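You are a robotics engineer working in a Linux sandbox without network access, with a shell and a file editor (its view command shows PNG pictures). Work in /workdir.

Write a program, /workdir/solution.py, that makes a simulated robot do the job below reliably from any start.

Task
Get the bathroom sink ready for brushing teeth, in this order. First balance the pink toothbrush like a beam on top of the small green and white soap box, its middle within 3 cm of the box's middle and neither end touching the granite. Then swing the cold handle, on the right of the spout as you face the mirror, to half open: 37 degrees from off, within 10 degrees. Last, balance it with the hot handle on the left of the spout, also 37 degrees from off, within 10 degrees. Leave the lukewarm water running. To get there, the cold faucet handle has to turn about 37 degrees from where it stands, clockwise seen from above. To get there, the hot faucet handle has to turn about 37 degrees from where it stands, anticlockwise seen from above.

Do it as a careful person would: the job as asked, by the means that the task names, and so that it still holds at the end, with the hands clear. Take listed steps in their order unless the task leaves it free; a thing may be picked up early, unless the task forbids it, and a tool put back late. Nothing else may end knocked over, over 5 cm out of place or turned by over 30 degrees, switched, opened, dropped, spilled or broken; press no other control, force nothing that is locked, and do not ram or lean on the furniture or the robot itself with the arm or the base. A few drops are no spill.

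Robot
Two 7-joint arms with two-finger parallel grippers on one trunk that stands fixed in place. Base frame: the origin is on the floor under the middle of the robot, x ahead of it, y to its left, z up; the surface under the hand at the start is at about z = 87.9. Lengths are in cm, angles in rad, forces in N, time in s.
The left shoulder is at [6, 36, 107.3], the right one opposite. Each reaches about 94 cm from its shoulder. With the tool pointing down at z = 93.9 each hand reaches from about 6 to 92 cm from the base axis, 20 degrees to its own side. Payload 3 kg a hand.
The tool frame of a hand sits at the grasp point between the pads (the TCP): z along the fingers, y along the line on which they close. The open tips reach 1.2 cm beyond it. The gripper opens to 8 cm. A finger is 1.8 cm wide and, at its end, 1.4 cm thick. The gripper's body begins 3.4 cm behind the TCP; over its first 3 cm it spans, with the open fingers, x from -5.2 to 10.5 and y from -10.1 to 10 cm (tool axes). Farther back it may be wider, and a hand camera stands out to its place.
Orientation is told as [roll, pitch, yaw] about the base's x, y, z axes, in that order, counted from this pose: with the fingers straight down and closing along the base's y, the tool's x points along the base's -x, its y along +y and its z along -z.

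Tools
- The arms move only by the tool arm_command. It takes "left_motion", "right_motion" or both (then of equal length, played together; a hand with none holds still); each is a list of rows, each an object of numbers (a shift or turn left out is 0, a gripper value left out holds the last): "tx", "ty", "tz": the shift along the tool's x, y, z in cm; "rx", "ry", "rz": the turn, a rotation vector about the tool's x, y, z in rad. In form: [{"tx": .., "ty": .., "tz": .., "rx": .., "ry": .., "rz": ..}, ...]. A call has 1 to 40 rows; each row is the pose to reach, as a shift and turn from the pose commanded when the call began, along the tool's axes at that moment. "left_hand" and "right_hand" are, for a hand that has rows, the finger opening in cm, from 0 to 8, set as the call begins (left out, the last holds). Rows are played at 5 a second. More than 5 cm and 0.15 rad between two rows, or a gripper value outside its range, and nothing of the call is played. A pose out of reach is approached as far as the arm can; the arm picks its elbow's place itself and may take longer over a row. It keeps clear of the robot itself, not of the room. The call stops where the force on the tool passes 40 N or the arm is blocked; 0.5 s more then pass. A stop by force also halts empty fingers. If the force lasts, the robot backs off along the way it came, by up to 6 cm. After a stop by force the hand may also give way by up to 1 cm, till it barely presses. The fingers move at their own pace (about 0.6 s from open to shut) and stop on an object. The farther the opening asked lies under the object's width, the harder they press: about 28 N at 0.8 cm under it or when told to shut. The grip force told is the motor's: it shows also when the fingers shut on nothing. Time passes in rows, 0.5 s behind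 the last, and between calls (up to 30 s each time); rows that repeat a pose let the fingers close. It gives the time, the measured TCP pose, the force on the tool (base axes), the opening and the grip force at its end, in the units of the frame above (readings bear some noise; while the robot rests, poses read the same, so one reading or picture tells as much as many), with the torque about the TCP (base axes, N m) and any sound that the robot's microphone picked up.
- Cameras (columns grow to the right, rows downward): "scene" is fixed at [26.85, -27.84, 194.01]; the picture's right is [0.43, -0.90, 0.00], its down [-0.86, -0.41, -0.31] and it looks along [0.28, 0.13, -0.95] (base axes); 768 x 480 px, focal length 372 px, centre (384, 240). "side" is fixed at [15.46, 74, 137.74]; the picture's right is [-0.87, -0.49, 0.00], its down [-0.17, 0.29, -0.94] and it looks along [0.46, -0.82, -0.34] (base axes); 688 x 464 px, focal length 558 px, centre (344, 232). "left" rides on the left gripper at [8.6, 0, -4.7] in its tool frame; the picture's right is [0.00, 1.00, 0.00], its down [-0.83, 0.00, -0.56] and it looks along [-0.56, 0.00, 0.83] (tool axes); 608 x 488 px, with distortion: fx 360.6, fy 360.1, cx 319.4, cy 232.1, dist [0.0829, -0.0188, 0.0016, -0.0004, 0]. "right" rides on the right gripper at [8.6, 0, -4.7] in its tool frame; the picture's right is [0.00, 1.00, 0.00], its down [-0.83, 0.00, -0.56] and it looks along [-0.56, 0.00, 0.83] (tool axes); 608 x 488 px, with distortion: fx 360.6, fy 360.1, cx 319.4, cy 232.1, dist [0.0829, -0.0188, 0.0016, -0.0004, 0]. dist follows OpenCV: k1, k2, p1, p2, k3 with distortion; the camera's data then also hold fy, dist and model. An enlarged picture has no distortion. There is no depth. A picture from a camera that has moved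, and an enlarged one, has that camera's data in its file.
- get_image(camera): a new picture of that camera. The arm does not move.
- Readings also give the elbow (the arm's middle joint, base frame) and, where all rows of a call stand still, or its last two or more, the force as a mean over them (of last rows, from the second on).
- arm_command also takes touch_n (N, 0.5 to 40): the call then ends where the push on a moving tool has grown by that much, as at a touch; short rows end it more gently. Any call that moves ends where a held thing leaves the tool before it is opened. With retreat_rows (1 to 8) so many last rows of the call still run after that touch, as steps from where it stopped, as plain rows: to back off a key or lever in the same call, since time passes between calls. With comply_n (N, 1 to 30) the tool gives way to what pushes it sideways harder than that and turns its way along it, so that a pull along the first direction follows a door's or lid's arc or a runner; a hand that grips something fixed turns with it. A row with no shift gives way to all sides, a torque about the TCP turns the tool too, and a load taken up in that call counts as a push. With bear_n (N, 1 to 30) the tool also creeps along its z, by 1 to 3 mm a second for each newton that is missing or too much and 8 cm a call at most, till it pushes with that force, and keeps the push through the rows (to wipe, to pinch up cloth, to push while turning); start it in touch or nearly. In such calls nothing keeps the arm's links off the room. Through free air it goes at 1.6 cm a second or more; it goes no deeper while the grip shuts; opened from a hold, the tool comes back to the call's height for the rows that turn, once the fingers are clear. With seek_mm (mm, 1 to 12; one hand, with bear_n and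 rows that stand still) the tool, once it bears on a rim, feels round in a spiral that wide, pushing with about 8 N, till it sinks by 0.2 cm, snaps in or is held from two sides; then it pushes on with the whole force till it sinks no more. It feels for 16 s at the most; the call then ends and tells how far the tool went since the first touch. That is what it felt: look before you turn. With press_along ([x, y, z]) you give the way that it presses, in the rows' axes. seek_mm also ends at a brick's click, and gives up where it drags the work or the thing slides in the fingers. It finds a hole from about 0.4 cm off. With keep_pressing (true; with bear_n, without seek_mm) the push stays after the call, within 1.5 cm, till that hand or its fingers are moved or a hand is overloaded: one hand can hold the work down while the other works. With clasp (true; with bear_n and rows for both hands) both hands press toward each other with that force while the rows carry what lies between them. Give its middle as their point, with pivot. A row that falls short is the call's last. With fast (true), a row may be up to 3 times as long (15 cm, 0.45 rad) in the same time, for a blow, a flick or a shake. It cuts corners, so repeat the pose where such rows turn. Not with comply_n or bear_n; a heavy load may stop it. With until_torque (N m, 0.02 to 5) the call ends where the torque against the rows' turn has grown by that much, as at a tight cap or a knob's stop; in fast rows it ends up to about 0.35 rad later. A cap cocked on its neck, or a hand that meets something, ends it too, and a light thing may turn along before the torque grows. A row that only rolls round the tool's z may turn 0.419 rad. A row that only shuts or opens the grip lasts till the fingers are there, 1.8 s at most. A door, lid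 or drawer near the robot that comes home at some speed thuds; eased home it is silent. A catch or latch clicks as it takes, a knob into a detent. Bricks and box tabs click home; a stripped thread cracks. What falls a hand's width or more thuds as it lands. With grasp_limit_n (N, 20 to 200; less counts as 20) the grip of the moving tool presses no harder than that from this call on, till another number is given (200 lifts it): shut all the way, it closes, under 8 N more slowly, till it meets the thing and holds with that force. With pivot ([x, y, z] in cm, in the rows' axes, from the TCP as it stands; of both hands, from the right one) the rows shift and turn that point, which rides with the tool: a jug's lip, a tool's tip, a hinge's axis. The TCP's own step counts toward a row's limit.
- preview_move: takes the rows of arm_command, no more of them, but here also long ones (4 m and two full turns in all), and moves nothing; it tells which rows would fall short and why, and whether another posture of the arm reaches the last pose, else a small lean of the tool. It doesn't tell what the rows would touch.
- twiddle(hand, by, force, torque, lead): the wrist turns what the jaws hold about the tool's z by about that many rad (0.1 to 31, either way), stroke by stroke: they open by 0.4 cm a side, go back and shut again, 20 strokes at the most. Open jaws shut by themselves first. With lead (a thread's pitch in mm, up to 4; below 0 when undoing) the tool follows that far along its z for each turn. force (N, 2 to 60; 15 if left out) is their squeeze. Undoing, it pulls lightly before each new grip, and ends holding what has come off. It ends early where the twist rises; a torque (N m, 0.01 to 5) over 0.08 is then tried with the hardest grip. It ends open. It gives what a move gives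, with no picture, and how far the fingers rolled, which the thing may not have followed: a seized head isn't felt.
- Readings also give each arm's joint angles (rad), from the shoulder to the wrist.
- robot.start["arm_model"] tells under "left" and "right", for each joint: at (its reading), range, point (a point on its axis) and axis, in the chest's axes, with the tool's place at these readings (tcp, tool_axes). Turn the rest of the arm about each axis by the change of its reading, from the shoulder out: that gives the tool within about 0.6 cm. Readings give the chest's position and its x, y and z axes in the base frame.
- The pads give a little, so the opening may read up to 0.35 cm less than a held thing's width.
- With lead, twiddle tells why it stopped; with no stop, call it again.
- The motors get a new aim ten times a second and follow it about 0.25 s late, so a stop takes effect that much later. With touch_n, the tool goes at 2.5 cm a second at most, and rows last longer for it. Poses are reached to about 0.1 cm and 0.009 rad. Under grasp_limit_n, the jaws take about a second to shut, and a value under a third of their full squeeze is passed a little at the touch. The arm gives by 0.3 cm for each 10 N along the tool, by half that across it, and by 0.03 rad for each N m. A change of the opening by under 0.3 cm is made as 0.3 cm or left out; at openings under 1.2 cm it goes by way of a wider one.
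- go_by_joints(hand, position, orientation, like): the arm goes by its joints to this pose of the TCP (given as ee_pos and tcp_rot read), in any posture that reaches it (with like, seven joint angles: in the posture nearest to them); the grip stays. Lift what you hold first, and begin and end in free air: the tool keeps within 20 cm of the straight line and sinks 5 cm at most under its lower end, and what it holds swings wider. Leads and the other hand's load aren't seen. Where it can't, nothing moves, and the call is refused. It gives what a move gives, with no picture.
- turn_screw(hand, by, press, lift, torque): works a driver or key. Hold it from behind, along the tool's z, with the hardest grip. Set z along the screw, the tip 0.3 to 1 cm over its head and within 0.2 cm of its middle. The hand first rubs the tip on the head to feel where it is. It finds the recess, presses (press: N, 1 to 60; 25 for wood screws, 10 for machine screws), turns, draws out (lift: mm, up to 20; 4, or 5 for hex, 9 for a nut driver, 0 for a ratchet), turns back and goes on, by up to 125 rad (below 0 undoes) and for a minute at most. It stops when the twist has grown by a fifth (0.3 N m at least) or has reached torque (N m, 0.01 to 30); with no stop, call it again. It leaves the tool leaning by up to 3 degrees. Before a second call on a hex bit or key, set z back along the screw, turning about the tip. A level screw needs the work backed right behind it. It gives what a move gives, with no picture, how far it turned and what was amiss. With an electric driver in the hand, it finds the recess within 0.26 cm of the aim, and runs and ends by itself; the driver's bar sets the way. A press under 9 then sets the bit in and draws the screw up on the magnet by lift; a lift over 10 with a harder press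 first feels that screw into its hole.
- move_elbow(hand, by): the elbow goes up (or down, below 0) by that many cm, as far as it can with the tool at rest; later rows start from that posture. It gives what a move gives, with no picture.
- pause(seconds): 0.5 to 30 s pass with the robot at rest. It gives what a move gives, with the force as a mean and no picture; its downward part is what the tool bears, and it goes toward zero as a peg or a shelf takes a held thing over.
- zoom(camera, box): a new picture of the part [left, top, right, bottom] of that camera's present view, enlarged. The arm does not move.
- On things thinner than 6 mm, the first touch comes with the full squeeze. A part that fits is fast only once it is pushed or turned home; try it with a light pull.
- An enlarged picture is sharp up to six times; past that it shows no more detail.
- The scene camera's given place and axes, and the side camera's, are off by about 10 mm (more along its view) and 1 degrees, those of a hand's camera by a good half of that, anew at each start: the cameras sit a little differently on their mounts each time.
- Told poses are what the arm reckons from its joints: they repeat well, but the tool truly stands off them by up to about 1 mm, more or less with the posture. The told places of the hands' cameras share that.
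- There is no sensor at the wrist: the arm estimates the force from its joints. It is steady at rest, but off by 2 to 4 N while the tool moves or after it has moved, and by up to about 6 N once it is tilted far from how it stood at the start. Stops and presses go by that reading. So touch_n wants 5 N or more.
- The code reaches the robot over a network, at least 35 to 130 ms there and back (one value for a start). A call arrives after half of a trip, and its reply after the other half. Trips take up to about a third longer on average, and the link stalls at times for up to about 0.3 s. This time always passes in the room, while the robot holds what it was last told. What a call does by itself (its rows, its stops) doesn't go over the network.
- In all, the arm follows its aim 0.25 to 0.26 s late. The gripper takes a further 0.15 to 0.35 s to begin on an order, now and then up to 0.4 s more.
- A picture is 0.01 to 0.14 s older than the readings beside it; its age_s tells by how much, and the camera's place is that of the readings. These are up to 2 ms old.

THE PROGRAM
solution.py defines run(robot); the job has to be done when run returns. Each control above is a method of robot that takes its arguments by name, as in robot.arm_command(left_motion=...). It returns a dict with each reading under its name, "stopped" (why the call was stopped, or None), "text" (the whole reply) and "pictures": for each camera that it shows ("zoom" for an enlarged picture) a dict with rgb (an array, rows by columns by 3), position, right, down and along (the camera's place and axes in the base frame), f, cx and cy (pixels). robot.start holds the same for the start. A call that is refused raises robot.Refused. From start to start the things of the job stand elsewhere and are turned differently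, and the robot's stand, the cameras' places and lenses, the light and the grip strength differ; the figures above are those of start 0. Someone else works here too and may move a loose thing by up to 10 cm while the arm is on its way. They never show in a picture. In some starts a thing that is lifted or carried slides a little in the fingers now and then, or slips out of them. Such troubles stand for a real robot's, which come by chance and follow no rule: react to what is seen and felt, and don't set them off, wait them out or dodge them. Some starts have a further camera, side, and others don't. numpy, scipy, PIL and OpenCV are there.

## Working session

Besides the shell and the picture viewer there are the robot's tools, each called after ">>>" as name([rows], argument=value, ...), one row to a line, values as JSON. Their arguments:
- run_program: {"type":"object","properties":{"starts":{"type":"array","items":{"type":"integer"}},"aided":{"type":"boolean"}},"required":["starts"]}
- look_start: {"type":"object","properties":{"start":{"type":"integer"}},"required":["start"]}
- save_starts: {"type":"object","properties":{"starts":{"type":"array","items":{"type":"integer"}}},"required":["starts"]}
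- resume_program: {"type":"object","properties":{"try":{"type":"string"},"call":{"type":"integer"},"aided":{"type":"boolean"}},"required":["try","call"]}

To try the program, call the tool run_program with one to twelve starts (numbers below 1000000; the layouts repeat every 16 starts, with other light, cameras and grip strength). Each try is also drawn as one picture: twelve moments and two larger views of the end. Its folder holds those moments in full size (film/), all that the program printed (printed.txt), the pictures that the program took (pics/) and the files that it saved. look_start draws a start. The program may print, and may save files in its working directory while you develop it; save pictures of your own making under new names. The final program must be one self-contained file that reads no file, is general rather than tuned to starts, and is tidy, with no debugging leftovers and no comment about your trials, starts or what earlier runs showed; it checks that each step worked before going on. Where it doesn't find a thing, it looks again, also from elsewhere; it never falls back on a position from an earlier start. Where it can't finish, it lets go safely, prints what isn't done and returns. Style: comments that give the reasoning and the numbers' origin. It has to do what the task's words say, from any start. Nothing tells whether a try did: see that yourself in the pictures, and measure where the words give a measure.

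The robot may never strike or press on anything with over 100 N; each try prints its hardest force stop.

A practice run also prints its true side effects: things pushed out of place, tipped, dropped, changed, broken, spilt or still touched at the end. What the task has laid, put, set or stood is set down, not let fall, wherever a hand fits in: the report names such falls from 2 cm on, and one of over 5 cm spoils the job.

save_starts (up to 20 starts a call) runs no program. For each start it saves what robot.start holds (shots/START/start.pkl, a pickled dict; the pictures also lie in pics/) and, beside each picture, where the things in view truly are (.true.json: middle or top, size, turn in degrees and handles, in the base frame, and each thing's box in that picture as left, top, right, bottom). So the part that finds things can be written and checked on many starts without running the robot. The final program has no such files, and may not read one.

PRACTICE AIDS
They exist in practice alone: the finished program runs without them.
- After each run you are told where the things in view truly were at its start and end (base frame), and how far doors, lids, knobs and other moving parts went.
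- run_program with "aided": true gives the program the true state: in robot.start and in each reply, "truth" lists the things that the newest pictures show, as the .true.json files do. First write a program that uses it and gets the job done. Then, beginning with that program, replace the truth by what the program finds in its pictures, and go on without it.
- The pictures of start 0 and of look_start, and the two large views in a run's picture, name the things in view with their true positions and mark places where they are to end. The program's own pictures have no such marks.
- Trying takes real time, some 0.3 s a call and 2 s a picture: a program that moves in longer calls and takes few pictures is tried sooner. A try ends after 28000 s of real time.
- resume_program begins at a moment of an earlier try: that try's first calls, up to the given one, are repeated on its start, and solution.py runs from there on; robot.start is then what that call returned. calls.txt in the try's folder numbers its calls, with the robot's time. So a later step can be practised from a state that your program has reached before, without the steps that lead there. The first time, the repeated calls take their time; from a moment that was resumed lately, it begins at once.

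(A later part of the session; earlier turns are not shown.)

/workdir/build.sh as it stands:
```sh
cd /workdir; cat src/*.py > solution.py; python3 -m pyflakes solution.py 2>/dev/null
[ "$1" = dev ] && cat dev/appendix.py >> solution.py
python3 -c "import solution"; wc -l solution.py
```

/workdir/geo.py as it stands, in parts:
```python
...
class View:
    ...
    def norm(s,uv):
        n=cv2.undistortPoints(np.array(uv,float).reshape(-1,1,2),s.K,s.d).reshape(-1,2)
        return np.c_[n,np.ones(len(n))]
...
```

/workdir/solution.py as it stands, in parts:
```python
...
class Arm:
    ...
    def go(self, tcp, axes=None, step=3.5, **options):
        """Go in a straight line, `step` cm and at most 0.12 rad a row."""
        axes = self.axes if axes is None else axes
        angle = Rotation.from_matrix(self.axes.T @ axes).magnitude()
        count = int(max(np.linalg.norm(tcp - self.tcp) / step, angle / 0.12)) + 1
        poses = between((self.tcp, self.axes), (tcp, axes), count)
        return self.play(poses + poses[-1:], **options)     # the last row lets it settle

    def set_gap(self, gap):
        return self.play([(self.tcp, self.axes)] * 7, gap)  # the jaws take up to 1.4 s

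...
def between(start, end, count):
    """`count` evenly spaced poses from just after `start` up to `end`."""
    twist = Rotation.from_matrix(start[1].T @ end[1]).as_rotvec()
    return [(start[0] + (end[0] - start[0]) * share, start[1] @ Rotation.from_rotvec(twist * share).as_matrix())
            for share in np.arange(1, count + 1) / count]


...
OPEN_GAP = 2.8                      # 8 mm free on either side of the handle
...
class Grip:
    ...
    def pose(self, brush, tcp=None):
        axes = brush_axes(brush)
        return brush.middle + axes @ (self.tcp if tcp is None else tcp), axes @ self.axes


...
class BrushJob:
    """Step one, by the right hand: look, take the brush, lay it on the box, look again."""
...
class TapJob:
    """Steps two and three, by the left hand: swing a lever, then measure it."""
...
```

>>> run_program(starts=[1,2,4,9,10,11])

```text
start 1: the program ran to its end; ended at 205 s after 142 calls; force stops 0; side effects: none; picture: runs/015_start1/film.png
truly, at the start (base frame, cm): pink toothbrush middle [44.5, -35.9, 88.6], turned 180.0 degrees; bar soap box middle [58.9, -34.6, 89.5], turned 98.0 degrees; cold faucet handle middle [72.7, 21.2, 94.4], turned to 0.0 degrees (shut 0.0, open 75.0); hot faucet handle middle [72.7, 34.0, 94.4], turned to 0.0 degrees (shut 0.0, open 75.0); bathroom spray trigger middle [59.4, 56.7, 108.7], turned to -0.0 degrees (shut 0.0, open 22.0); lilac soap pump middle [73.4, 2.9, 104.4], slid to -0.0 (shut 0.0, open 1.3); tall plastic cup middle [66.5, -7.6, 96.3], turned -125.0 degrees; blue soap pump middle [69.8, 12.1, 107.2], slid to -0.0 (shut 0.0, open 1.3); glass spray trigger middle [71.2, 61.4, 111.5], turned to -0.0 degrees (shut 0.0, open 22.0); lilac soap bottle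 middle [74.0, 2.4, 94.7], turned -130.0 degrees; bathroom spray middle [61.3, 60.0, 100.9], turned -30.0 degrees; sink drain lift rod middle [75.9, 27.6, 95.1], slid to -0.0 (shut 0.0, open 2.4); blue soap bottle middle [70.2, 11.5, 96.1], turned -145.0 degrees; wipes tub middle [50.8, 67.7, 98.4], turned -80.0 degrees; glass spray middle [72.4, 65.0, 102.3], turned -20.0 degrees; orange washcloth middle [38.5, -12.3, 89.0], its own corners [[47.5, -2.1, 88.2], [45.9, -1.8, 88.7], [45.9, -1.5, 89.3], [47.6, -3.7, 89.7]], 27% lying open
truly, at the end (base frame, cm): pink toothbrush middle [57.6, -34.8, 91.8], turned -179.0 degrees; bar soap box middle [58.9, -34.6, 89.5], turned 98.0 degrees; cold faucet handle middle [72.0, 21.5, 94.4], turned to 38.1 degrees (shut 0.0, open 75.0); hot faucet handle middle [72.1, 33.7, 94.4], turned to 36.9 degrees (shut 0.0, open 75.0); bathroom spray trigger middle [59.4, 56.7, 108.7], turned to -0.0 degrees (shut 0.0, open 22.0); orange washcloth middle [38.5, -12.3, 89.0], its own corners [[47.5, -2.1, 88.2], [45.9, -1.8, 88.7], [45.9, -1.5, 89.3], [47.6, -3.7, 89.7]], 27% lying open; wipes tub middle [50.8, 67.7, 98.4], turned -80.0 degrees; mini hair clip middle [55.0, -9.4, 88.4], turned -170.0 degrees; mini hair clip jaw middle [55.0, -9.0, 88.4], turned to -0.0 degrees (shut 0.0, open 55.0); bathroom spray middle [61.3, 60.0, 100.9], turned -30.0 degrees; mini hair clip jaw middle [51.5, -4.2, 88.4], turned to -0.0 degrees (shut 0.0, open 55.0); mini hair clip middle [51.9, -4.4, 88.4], turned -110.0 degrees
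truly, parts that move: cold faucet handle turns from 0 (shut) to 75 (open) degrees: 0 at the start, 0 to 38.1 on the way, 38.1 at the end; hot faucet handle turns from 0 (shut) to 75 (open) degrees: 0 at the start, 0 to 36.9 on the way, 36.9 at the end; bathroom spray trigger turns from 0 (shut) to 22 (open) degrees: -0 at the start, -0 to -0 on the way, -0 at the end; lilac soap pump slides from 0 (shut) to 13 (open) mm: -0 at the start, -0 to -0 on the way, -0 at the end; blue soap pump slides from 0 (shut) to 13 (open) mm: -0 at the start, -0 to -0 on the way, -0 at the end; glass spray trigger turns from 0 (shut) to 22 (open) degrees: -0 at the start, -0 to -0 on the way, -0 at the end; sink drain lift rod slides from 0 (shut) to 24 (open) mm: -0 at the start, -0 to -0 on the way, -0 at the end; mini hair clip jaw turns from 0 (shut) to 55 (open) degrees: -0 at the start, -0 to -0 on the way, -0 at the end
case neck (63.5, -9)
[10] find_brush Brush[ 44.41 -35.98  88.32] h-0.1 p0.0
[10] find_box Box[ 58.91 -34.57  91.07] 96
[12] plan 0.60 Grip-4.3 z[ 0.  0. -1.] cam-1 Brush[ 57.77 -34.57  91.52] h-0.1 p-0.0 True
[13] pick None
[23] find_brush Brush[ 43.06 -28.24  88.32] h0.9 p-0.0
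[23] find_box Box[ 58.71 -34.77  91.07] 96
[25] plan 0.61 Grip-4.3 z[ 0.  0. -1.] cam-1 Brush[ 57.57 -34.77  91.52] h0.9 p0.0 True
[27] pick Brush[ 43.13 -28.24  88.32] h0.9 p-0.0
[28] box_match 0.98
[38] find_brush Brush[ 57.55 -34.87  91.52] h0.8 p0.0
[38] find_box Box[ 58.91 -34.57  91.07] 96
elbow out [np.float64(44.29), np.float64(38.61)]

start 2: the program ran to its end; ended at 260 s after 178 calls; force stops 0; side effects: none; picture: runs/015_start2/film.png
truly, at the start (base frame, cm): pink toothbrush middle [44.6, -37.9, 88.6], turned 180.0 degrees; bar soap box middle [66.7, -36.9, 89.5], turned -70.0 degrees; cold faucet handle middle [72.7, 11.2, 94.4], turned to 0.0 degrees (shut 0.0, open 75.0); hot faucet handle middle [72.7, 24.0, 94.4], turned to 0.0 degrees (shut 0.0, open 75.0); lilac soap pump middle [73.4, -7.1, 104.4], slid to -0.0 (shut 0.0, open 1.3); tall plastic cup middle [66.5, -17.6, 96.3], turned -125.0 degrees; blue soap pump middle [69.7, 2.1, 107.2], slid to -0.0 (shut 0.0, open 1.3); mini hair clip jaw middle [55.0, -19.0, 88.4], turned to -0.0 degrees (shut 0.0, open 55.0); mini hair clip middle [55.0, -19.4, 88.4], turned -170.0 degrees; mini hair clip middle [51.9, -14.4, 88.4], turned -110.0 degrees; lilac soap bottle middle [74.0, -7.6, 94.7], turned -130.0 degrees; mini hair clip jaw middle [51.5, -14.2, 88.4], turned to -0.0 degrees (shut 0.0, open 55.0); blue soap bottle middle [70.2, 1.5, 96.1], turned -145.0 degrees; sink drain lift rod middle [75.9, 17.6, 95.1], slid to -0.0 (shut 0.0, open 2.4); orange washcloth middle [38.5, -22.3, 89.0], its own corners [[47.5, -12.1, 88.2], [45.9, -11.8, 88.7], [45.9, -11.5, 89.3], [47.6, -13.7, 89.7]], 27% lying open; glass spray trigger middle [71.1, 51.4, 111.5],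 turned to -0.0 degrees (shut 0.0, open 22.0)
truly, at the end (base frame, cm): pink toothbrush middle [66.0, -37.5, 91.8], turned -91.0 degrees; bar soap box middle [66.7, -36.9, 89.5], turned -70.0 degrees; cold faucet handle middle [72.0, 11.5, 94.4], turned to 37.9 degrees (shut 0.0, open 75.0); hot faucet handle middle [72.0, 23.7, 94.4], turned to 37.0 degrees (shut 0.0, open 75.0); orange washcloth middle [38.5, -22.3, 89.0], its own corners [[47.5, -12.1, 88.2], [45.9, -11.8, 88.7], [45.9, -11.5, 89.3], [47.6, -13.7, 89.7]], 27% lying open; bathroom spray trigger middle [59.4, 46.7, 108.7], turned to -0.0 degrees (shut 0.0, open 22.0); wipes tub lid middle [50.7, 57.7, 109.4], turned to -0.0 degrees (shut 0.0, open 120.0); blue soap pump middle [69.7, 2.1, 107.2], slid to -0.0 (shut 0.0, open 1.3); mini hair clip middle [55.0, -19.4, 88.4], turned -170.0 degrees; mini hair clip jaw middle [55.0, -19.0, 88.4], turned to -0.0 degrees (shut 0.0, open 55.0); mini hair clip jaw middle [51.5, -14.2, 88.4], turned to -0.0 degrees (shut 0.0, open 55.0); mini hair clip middle [51.9, -14.4, 88.4], turned -110.0 degrees; tall plastic cup middle [66.5, -17.6, 96.3], turned -125.0 degrees
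truly, parts that move: cold faucet handle turns from 0 (shut) to 75 (open) degrees: 0 at the start, 0 to 37.9 on the way, 37.9 at the end; hot faucet handle turns from 0 (shut) to 75 (open) degrees: 0 at the start, 0 to 37 on the way, 37 at the end; lilac soap pump slides from 0 (shut) to 13 (open) mm: -0 at the start, -0 to -0 on the way, -0 at the end; blue soap pump slides from 0 (shut) to 13 (open) mm: -0 at the start, -0 to -0 on the way, -0 at the end; mini hair clip jaw turns from 0 (shut) to 55 (open) degrees: -0 at the start, -0 to -0 on the way, -0 at the end; mini hair clip jaw turns from 0 (shut) to 55 (open) degrees: -0 at the start, -0 to -0 on the way, -0 at the end; sink drain lift rod slides from 0 (shut) to 24 (open) mm: -0 at the start, -0 to -0 on the way, -0 at the end; glass spray trigger turns from 0 (shut) to 22 (open) degrees: -0 at the start, -0 to -0 on the way, -0 at the end
case butt (58.9, -17)
[10] find_brush Brush[ 44.56 -37.99  88.4 ] h-0.0 p0.0
[10] find_box Box[ 66.72 -36.92  91.15] 294
[12] plan 0.33 Grip7.3 z[ 0.21  0.   -0.98] cam-1 Brush[ 65.96 -37.68  91.6 ] h90.0 p0.0 True
[13] pick None
[23] find_brush Brush[ 38.27 -39.68  88.4 ] h-0.4 p-0.0
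[23] find_box Box[ 66.72 -36.92  91.15] 294
[25] plan 0.33 Grip7.3 z[ 0.21  0.   -0.98] cam-1 Brush[ 65.96 -37.68  91.6 ] h89.6 p0.0 True
[27] pick Brush[ 38.14 -39.67  88.4 ] h-0.4 p-0.0
  hindered right [ 45.38 -39.77  94.06] for [ 45.44 -39.72  94.02] {} stopped in row 5 (right hand): the held thing left the tool; the commanded pose is now the measured one
[37] find_brush Brush[ 38.98 -39.68  88.4 ] h-0.5 p0.0
[37] find_box Box[ 66.72 -36.92  91.15] 294
[39] plan 0.33 Grip7.3 z[ 0.21  0.   -0.98] cam-1 Brush[ 65.96 -37.68  91.6 ] h89.5 p0.0 True
[41] pick Brush[ 38.8 -39.7  88.4] h-0.5 p0.0
[42] box_match 0.92
[52] find_brush Brush[ 66.02 -37.55  91.6 ] h89.1 p0.0
[52] find_box Box[ 66.72 -36.92  91.15] 294
elbow out [np.float64(48.91), np.float64(39.19)]

start 4: the program ran to its end; ended at 175 s after 114 calls; force stops 0; side effects: none; picture: runs/015_start4/film.png
truly, at the start (base frame, cm): pink toothbrush middle [42.8, -34.6, 88.6], turned 180.0 degrees; bar soap box middle [62.4, -35.5, 89.5], turned -172.0 degrees; cold faucet handle middle [77.7, 16.2, 94.4], turned to 0.0 degrees (shut 0.0, open 75.0); hot faucet handle middle [77.7, 28.9, 94.4], turned to 0.0 degrees (shut 0.0, open 75.0); bathroom spray trigger middle [64.4, 51.7, 108.7], turned to -0.0 degrees (shut 0.0, open 22.0); mini hair clip jaw middle [56.5, -9.3, 88.4], turned to -0.0 degrees (shut 0.0, open 55.0); orange washcloth middle [43.5, -17.3, 89.0], its own corners [[52.5, -7.1, 88.2], [50.9, -6.8, 88.7], [50.9, -6.5, 89.3], [52.6, -8.7, 89.7]], 27% lying open; mini hair clip middle [56.9, -9.4, 88.4], turned -110.0 degrees; mini hair clip jaw middle [60.0, -14.0, 88.4], turned to -0.0 degrees (shut 0.0, open 55.0); mini hair clip middle [60.0, -14.4, 88.4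], turned -170.0 degrees; tall plastic cup middle [71.5, -12.6, 96.3], turned -125.0 degrees; lilac soap pump middle [78.4, -2.1, 104.4], slid to -0.0 (shut 0.0, open 1.3); blue soap pump middle [74.7, 7.1, 107.2], slid to -0.0 (shut 0.0, open 1.3); bathroom spray middle [66.3, 55.0, 100.9], turned -30.0 degrees; wipes tub middle [55.8, 62.7, 98.4], turned -80.0 degrees; lilac soap bottle middle [79.0, -2.6, 94.7], turned -130.0 degrees
truly, at the end (base frame, cm): pink toothbrush middle [61.6, -35.6, 91.8], turned 180.0 degrees; bar soap box middle [62.4, -35.5, 89.5], turned -172.0 degrees; cold faucet handle middle [77.0, 16.5, 94.4], turned to 37.8 degrees (shut 0.0, open 75.0); hot faucet handle middle [77.0, 28.7, 94.4], turned to 37.0 degrees (shut 0.0, open 75.0); bathroom spray trigger middle [64.4, 51.7, 108.7], turned to -0.0 degrees (shut 0.0, open 22.0); orange washcloth middle [43.5, -17.3, 89.0], its own corners [[52.5, -7.1, 88.2], [50.9, -6.8, 88.7], [50.9, -6.5, 89.3], [52.6, -8.7, 89.7]], 27% lying open; wipes tub lid middle [55.7, 62.7, 109.4], turned to -0.0 degrees (shut 0.0, open 120.0); wipes tub middle [55.8, 62.7, 98.4], turned -80.0 degrees
truly, parts that move: cold faucet handle turns from 0 (shut) to 75 (open) degrees: 0 at the start, 0 to 37.8 on the way, 37.8 at the end; hot faucet handle turns from 0 (shut) to 75 (open) degrees: 0 at the start, 0 to 37 on the way, 37 at the end; bathroom spray trigger turns from 0 (shut) to 22 (open) degrees: -0 at the start, -0 to -0 on the way, -0 at the end; mini hair clip jaw turns from 0 (shut) to 55 (open) degrees: -0 at the start, -0 to -0 on the way, -0 at the end; mini hair clip jaw turns from 0 (shut) to 55 (open) degrees: -0 at the start, -0 to -0 on the way, -0 at the end; lilac soap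 pump slides from 0 (shut) to 13 (open) mm: -0 at the start, -0 to -0 on the way, -0 at the end; blue soap pump slides from 0 (shut) to 13 (open) mm: -0 at the start, -0 to -0 on the way, -0 at the end; glass spray trigger turns from 0 (shut) to 22 (open) degrees: -0 at the start, -0 to -0 on the way, -0 at the end
case p22 (50.8, -13)
[10] find_brush Brush[ 42.76 -34.8   88.34] h-0.2 p-0.0
[10] find_box Box[ 62.31 -35.66  91.09] 186
[12] plan 0.13 Grip4.5 z[-0.37  0.   -0.93] cam-1 Brush[ 61.55 -35.66  91.54] h-0.2 p-0.0 True
[14] pick Brush[ 42.71 -34.69  88.34] h-0.3 p-0.0
[15] box_match 0.96
[25] find_brush Brush[ 61.61 -35.81  91.54] h-0.5 p0.0
[25] find_box Box[ 62.31 -35.66  91.09] 186
elbow out [np.float64(46.5), np.float64(38.6)]

start 9: the program ran to its end; ended at 282 s after 183 calls; force stops 0; side effects: none; picture: runs/015_start9/film.png
truly, at the start (base frame, cm): pink toothbrush middle [43.3, -31.2, 88.6], turned 180.0 degrees; bar soap box middle [67.0, -37.6, 89.5], turned 113.0 degrees; cold faucet handle middle [77.7, 16.2, 94.4], turned to 0.0 degrees (shut 0.0, open 75.0); hot faucet handle middle [77.7, 28.9, 94.4], turned to 0.0 degrees (shut 0.0, open 75.0); tall plastic cup middle [71.5, -12.6, 96.3], turned -125.0 degrees; mini hair clip middle [60.0, -14.4, 88.4], turned -170.0 degrees; mini hair clip jaw middle [60.0, -14.0, 88.4], turned to -0.0 degrees (shut 0.0, open 55.0); lilac soap pump middle [78.4, -2.1, 104.4], slid to -0.0 (shut 0.0, open 1.3); bathroom spray trigger middle [64.4, 51.7, 108.7], turned to -0.0 degrees (shut 0.0, open 22.0); mini hair clip middle [56.9, -9.4, 88.4], turned -110.0 degrees; mini hair clip jaw middle [56.5, -9.3, 88.4], turned to -0.0 degrees (shut 0.0, open 55.0); orange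 washcloth middle [43.5, -17.3, 89.0], its own corners [[52.5, -7.1, 88.2], [50.9, -6.8, 88.7], [50.9, -6.5, 89.3], [52.6, -8.7, 89.7]], 27% lying open; blue soap pump middle [74.7, 7.1, 107.2], slid to -0.0 (shut 0.0, open 1.3); lilac soap bottle middle [79.0, -2.6, 94.7], turned -130.0 degrees; bathroom spray middle [66.3, 55.0, 100.9], turned -30.0 degrees; blue soap bottle middle [75.2, 6.5, 96.1], turned -145.0 degrees
truly, at the end (base frame, cm): pink toothbrush middle [66.6, -36.8, 91.8], turned 115.0 degrees; bar soap box middle [67.0, -37.6, 89.5], turned 113.0 degrees; cold faucet handle middle [77.0, 16.5, 94.4], turned to 37.1 degrees (shut 0.0, open 75.0); hot faucet handle middle [77.0, 28.7, 94.4], turned to 37.2 degrees (shut 0.0, open 75.0); bathroom spray trigger middle [64.4, 51.7, 108.7], turned to -0.0 degrees (shut 0.0, open 22.0); orange washcloth middle [43.5, -17.3, 89.0], its own corners [[52.5, -7.1, 88.2], [50.9, -6.8, 88.7], [50.9, -6.5, 89.3], [52.6, -8.7, 89.7]], 27% lying open; wipes tub middle [55.8, 62.7, 98.4], turned -80.0 degrees
truly, parts that move: cold faucet handle turns from 0 (shut) to 75 (open) degrees: 0 at the start, 0 to 37.1 on the way, 37.1 at the end; hot faucet handle turns from 0 (shut) to 75 (open) degrees: 0 at the start, 0 to 37.2 on the way, 37.2 at the end; mini hair clip jaw turns from 0 (shut) to 55 (open) degrees: -0 at the start, -0 to -0 on the way, -0 at the end; lilac soap pump slides from 0 (shut) to 13 (open) mm: -0 at the start, -0 to -0 on the way, -0 at the end; bathroom spray trigger turns from 0 (shut) to 22 (open) degrees: -0 at the start, -0 to -0 on the way, -0 at the end; mini hair clip jaw turns from 0 (shut) to 55 (open) degrees: -0 at the start, -0 to -0 on the way, -0 at the end; blue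 soap pump slides from 0 (shut) to 13 (open) mm: -0 at the start, -0 to -0 on the way, -0 at the end; sink drain lift rod slides from 0 (shut) to 24 (open) mm: -0 at the start, -0 to -0 on the way, -0 at the end
case p34 (61.4, -18)
[10] find_brush Brush[ 43.3  -31.28  88.39] h0.0 p-0.0
[10] find_box Box[ 66.96 -37.71  91.14] 114
[12] plan 0.30 Grip-0.8 z[-0.56  0.   -0.83] cam-1 Brush[ 66.58 -36.95  91.59] h-54.0 p-0.0 True
[14] pick Brush[ 43.35 -31.19  88.39] h0.1 p-0.0
[15] box_match 0.59
[25] find_brush Brush[ 43.36 -31.13  88.39] h-0.5 p-0.0
[25] find_box Box[ 66.96 -37.71  91.14] 114
[27] plan 0.28 Grip2.0 z[-0.56  0.   -0.83] cam-1 Brush[ 66.58 -36.95  91.59] h-66.5 p-0.0 True
[28] pick None
[38] find_brush Brush[ 45.45 -36.9   88.39] h-5.7 p-0.0
[38] find_box Box[ 66.96 -37.71  91.14] 114
[40] plan 0.21 Grip2.0 z[-0.56  0.   -0.83] cam-1 Brush[ 66.58 -36.95  91.59] h-65.7 p-0.0 True
[42] pick Brush[ 45.44 -36.82  88.39] h-5.7 p-0.0
[52] find_brush Brush[ 66.67 -36.84  91.59] h-65.8 p0.0
[52] find_box Box[ 66.96 -37.71  91.14] 114
elbow out [np.float64(49.4), np.float64(37.81)]

start 10: the program ran to its end; ended at 231 s after 152 calls; force stops 0; side effects: none; picture: runs/015_start10/film.png
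truly, at the start (base frame, cm): pink toothbrush middle [46.6, -42.4, 88.6], turned 180.0 degrees; bar soap box middle [66.0, -33.6, 89.5], turned 28.0 degrees; cold faucet handle middle [77.7, 16.2, 94.4], turned to 0.0 degrees (shut 0.0, open 75.0); hot faucet handle middle [77.7, 28.9, 94.4], turned to 0.0 degrees (shut 0.0, open 75.0); tall plastic cup middle [71.5, -12.6, 96.3], turned -125.0 degrees; bathroom spray trigger middle [64.4, 51.7, 108.7], turned to -0.0 degrees (shut 0.0, open 22.0); mini hair clip middle [60.0, -14.4, 88.4], turned -170.0 degrees; mini hair clip jaw middle [60.0, -14.0, 88.4], turned to -0.0 degrees (shut 0.0, open 55.0); lilac soap pump middle [78.4, -2.1, 104.4], slid to -0.0 (shut 0.0, open 1.3); mini hair clip middle [56.9, -9.4, 88.4], turned -110.0 degrees; mini hair clip jaw middle [56.5, -9.3, 88.4], turned to -0.0 degrees (shut 0.0, open 55.0); wipes tub lid middle [55.7, 62.7, 109.4], turned to -0.0 degrees (shut 0.0, open 120.0); orange washcloth middle [43.5, -17.3, 89.0], its own corners [[52.5, -7.1, 88.2], [50.9, -6.8, 88.7], [50.9, -6.5, 89.3], [52.6, -8.7, 89.7]], 27% lying open; lilac soap bottle middle [79.0, -2.6, 94.7], turned -130.0 degrees; blue soap pump middle [74.7, 7.1, 107.2], slid to -0.0 (shut 0.0, open 1.3); bathroom spray middle [66.3, 55.0, 100.9], turned -30.0 degrees
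truly, at the end (base frame, cm): pink toothbrush middle [65.1, -33.4, 91.8], turned -180.0 degrees; bar soap box middle [66.0, -33.6, 89.5], turned 28.0 degrees; cold faucet handle middle [77.1, 16.5, 94.4], turned to 36.2 degrees (shut 0.0, open 75.0); hot faucet handle middle [77.1, 28.7, 94.4], turned to 36.4 degrees (shut 0.0, open 75.0); bathroom spray trigger middle [64.4, 51.7, 108.7], turned to -0.0 degrees (shut 0.0, open 22.0); wipes tub lid middle [55.7, 62.7, 109.4], turned to -0.0 degrees (shut 0.0, open 120.0); paper towel roll middle [63.4, -61.4, 102.3], turned 180.0 degrees; orange washcloth middle [43.5, -17.3, 89.0], its own corners [[52.5, -7.1, 88.2], [50.9, -6.8, 88.7], [50.9, -6.5, 89.3], [52.6, -8.7, 89.7]], 27% lying open; wipes tub middle [55.8, 62.7, 98.4], turned -80.0 degrees
truly, parts that move: cold faucet handle turns from 0 (shut) to 75 (open) degrees: 0 at the start, 0 to 36.2 on the way, 36.2 at the end; hot faucet handle turns from 0 (shut) to 75 (open) degrees: 0 at the start, 0 to 36.4 on the way, 36.4 at the end; bathroom spray trigger turns from 0 (shut) to 22 (open) degrees: -0 at the start, -0 to -0 on the way, -0 at the end; mini hair clip jaw turns from 0 (shut) to 55 (open) degrees: -0 at the start, -0 to -0 on the way, -0 at the end; lilac soap pump slides from 0 (shut) to 13 (open) mm: -0 at the start, -0 to -0 on the way, -0 at the end; mini hair clip jaw turns from 0 (shut) to 55 (open) degrees: -0 at the start, -0 to -0 on the way, -0 at the end; wipes tub lid turns from 0 (shut) to 120 (open) degrees: -0 at the start, -0 to -0 on the way, -0 at the end; blue soap pump slides from 0 (shut) to 13 (open) mm: -0 at the start, -0 to -0 on the way, -0 at the end
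case half (63.4, -24)
[10] find_brush Brush[ 46.67 -42.37  88.3 ] h-0.1 p-0.0
[10] find_box Box[ 65.93 -33.47  91.05] 30
[12] plan 0.32 Grip2.0 z[ 0.  0. -1.] cam-1 Brush[ 46.67 -50.37  88.3 ] h-0.1 p-0.0 False
[14] pick Brush[ 46.56 -42.38  88.3 ] h-0.1 p-0.0
[24] find_brush Brush[ 46.69 -50.29  88.3 ] h0.0 p-0.0
[24] find_box Box[ 65.93 -33.47  91.05] 30
[26] plan 0.09 Grip2.0 z[ 0.  0. -1.] cam-1 Brush[ 65.17 -33.47  91.5 ] h0.0 p0.0 True
[28] pick Brush[ 46.62 -50.31  88.3 ] h0.1 p-0.0
[29] box_match 0.96
[39] find_brush Brush[ 65.32 -33.28  91.5 ] h0.5 p0.0
[39] find_box Box[ 66.13 -33.47  91.05] 30
elbow out [np.float64(44.19), np.float64(38.51)]

start 11: the program ran to its end; ended at 244 s after 154 calls; force stops 0; side effects: none; picture: runs/015_start11/film.png
truly, at the start (base frame, cm): pink toothbrush middle [52.4, -32.9, 88.6], turned 180.0 degrees; bar soap box middle [70.4, -29.3, 89.5], turned 94.0 degrees; cold faucet handle middle [77.7, 16.2, 94.4], turned to 0.0 degrees (shut 0.0, open 75.0); hot faucet handle middle [77.7, 28.9, 94.4], turned to 0.0 degrees (shut 0.0, open 75.0); bathroom spray trigger middle [64.4, 51.7, 108.7], turned to -0.0 degrees (shut 0.0, open 22.0); lilac soap pump middle [78.4, -2.1, 104.4], slid to -0.0 (shut 0.0, open 1.3); tall plastic cup middle [71.5, -12.6, 96.3], turned -125.0 degrees; blue soap pump middle [74.7, 7.1, 107.2], slid to -0.0 (shut 0.0, open 1.3); bathroom spray middle [66.3, 55.0, 100.9], turned -30.0 degrees; lilac soap bottle middle [79.0, -2.6, 94.7], turned -130.0 degrees; glass spray trigger middle [76.2, 56.4, 111.5], turned to -0.0 degrees (shut 0.0, open 22.0); mini hair clip middle [60.0, -14.4, 88.4], turned -170.0 degrees; mini hair clip jaw middle [60.0, -14.0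, 88.4], turned to -0.0 degrees (shut 0.0, open 55.0); wipes tub middle [55.8, 62.7, 98.4], turned -80.0 degrees; blue soap bottle middle [75.2, 6.5, 96.1], turned -145.0 degrees; sink drain lift rod middle [80.9, 22.6, 95.1], slid to -0.0 (shut 0.0, open 2.4)
truly, at the end (base frame, cm): pink toothbrush middle [69.6, -29.6, 91.8], turned -138.0 degrees; bar soap box middle [70.4, -29.3, 89.5], turned 94.0 degrees; cold faucet handle middle [77.1, 16.4, 94.4], turned to 34.9 degrees (shut 0.0, open 75.0); hot faucet handle middle [77.0, 28.6, 94.4], turned to 38.8 degrees (shut 0.0, open 75.0); bathroom spray trigger middle [64.4, 51.7, 108.7], turned to -0.0 degrees (shut 0.0, open 22.0); orange washcloth middle [43.5, -17.3, 89.0], its own corners [[52.5, -7.1, 88.2], [50.9, -6.8, 88.7], [50.9, -6.5, 89.3], [52.6, -8.7, 89.7]], 27% lying open; wipes tub middle [55.8, 62.7, 98.4], turned -80.0 degrees
truly, parts that move: cold faucet handle turns from 0 (shut) to 75 (open) degrees: 0 at the start, 0 to 34.9 on the way, 34.9 at the end; hot faucet handle turns from 0 (shut) to 75 (open) degrees: 0 at the start, 0 to 38.8 on the way, 38.8 at the end; bathroom spray trigger turns from 0 (shut) to 22 (open) degrees: -0 at the start, -0 to -0 on the way, -0 at the end; lilac soap pump slides from 0 (shut) to 13 (open) mm: -0 at the start, -0 to -0 on the way, -0 at the end; blue soap pump slides from 0 (shut) to 13 (open) mm: -0 at the start, -0 to -0 on the way, -0 at the end; glass spray trigger turns from 0 (shut) to 22 (open) degrees: -0 at the start, -0 to -0 on the way, -0 at the end; mini hair clip jaw turns from 0 (shut) to 55 (open) degrees: -0 at the start, -0 to -0 on the way, -0 at the end; sink drain lift rod slides from 0 (shut) to 24 (open) mm: -0 at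 the start, -0 to -0 on the way, -0 at the end
case box (67.3, -13)
[10] find_brush Brush[ 52.29 -32.95  88.41] h-0.1 p0.0
[10] find_box Box[ 70.48 -29.41  91.16] 90
[12] plan 0.15 Grip2.0 z[ 0.  0. -1.] cam-1 Brush[ 68.34 -31.91  91.61] h-0.1 p-0.0 True
[14] pick Brush[ 52.28 -32.94  88.41] h-0.0 p0.0
[15] box_match 0.17
[25] find_brush Brush[ 52.32 -32.92  88.41] h-0.4 p-0.0
[25] find_box Box[ 70.28 -29.41  91.16] 90
[27] plan 0.18 Grip2.0 z[ 0.21  0.   -0.98] cam-1 Brush[ 69.52 -29.79  91.61] h41.6 p0.0 True
[29] pick Brush[ 52.31 -32.88  88.41] h-0.5 p-0.0
[30] box_match 0.95
[40] find_brush Brush[ 69.52 -29.65  91.61] h41.6 p0.0
[40] find_box Box[ 70.48 -29.41  91.16] 90
elbow out [np.float64(45.21), np.float64(38.51)]
```

```bash
cd /workdir; cat > dev/force2.py <<'E'


# ---- forced drop near the box, development only ----
_run2 = run
def run(robot):
    key = round(robot.start['right_ee_pos'][0], 1), round(robot.start['right_ee_pos'][1])
    short = {(50.0, -21): 7, (63.5, -9): 6, (58.9, -17): 8, (50.3, -12): 5, (50.8, -13): 9, (59.3, -21): 7, (54.0, -11): 9, (64.5, -13): 6, (65.5, -14): 8,
             (61.4, -18): 5, (63.4, -24): 11, (67.3, -13): 7, (50.9, -10): 6, (48.4, -2): 7, (40.5, -32): 5, (40.4, -32): 5, (50.2, -14): 8}.get(key, 7)
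    print('drop short by', short, key)
    carry, n = BrushJob.carry, [0]
    def dropping(self, grip, place, step=2.0):
        if step == 2.0 and n[0] == 0:
            n[0] = 1
            tcp, axes = grip.pose(place)
            d = np.linalg.norm(tcp - self.arm.tcp)
            self.arm.go(*between((self.arm.tcp, self.arm.axes), (tcp, axes), 100)[int(np.clip(100 * (1 - short / d), 0, 99))], step=2)
            self.arm.set_gap(OPEN_GAP)
            print('dropped at', self.arm.tcp)
            return False
        return carry(self, grip, place, step)
    BrushJob.carry = dropping
    TapJob.locate = lambda *a: None
    TapJob.half_open = lambda *a: None
    _run2(robot)
E
sh build.sh dev; cat dev/force2.py >> solution.py; python3 -c "import solution"
```

```text
1124 solution.py
```

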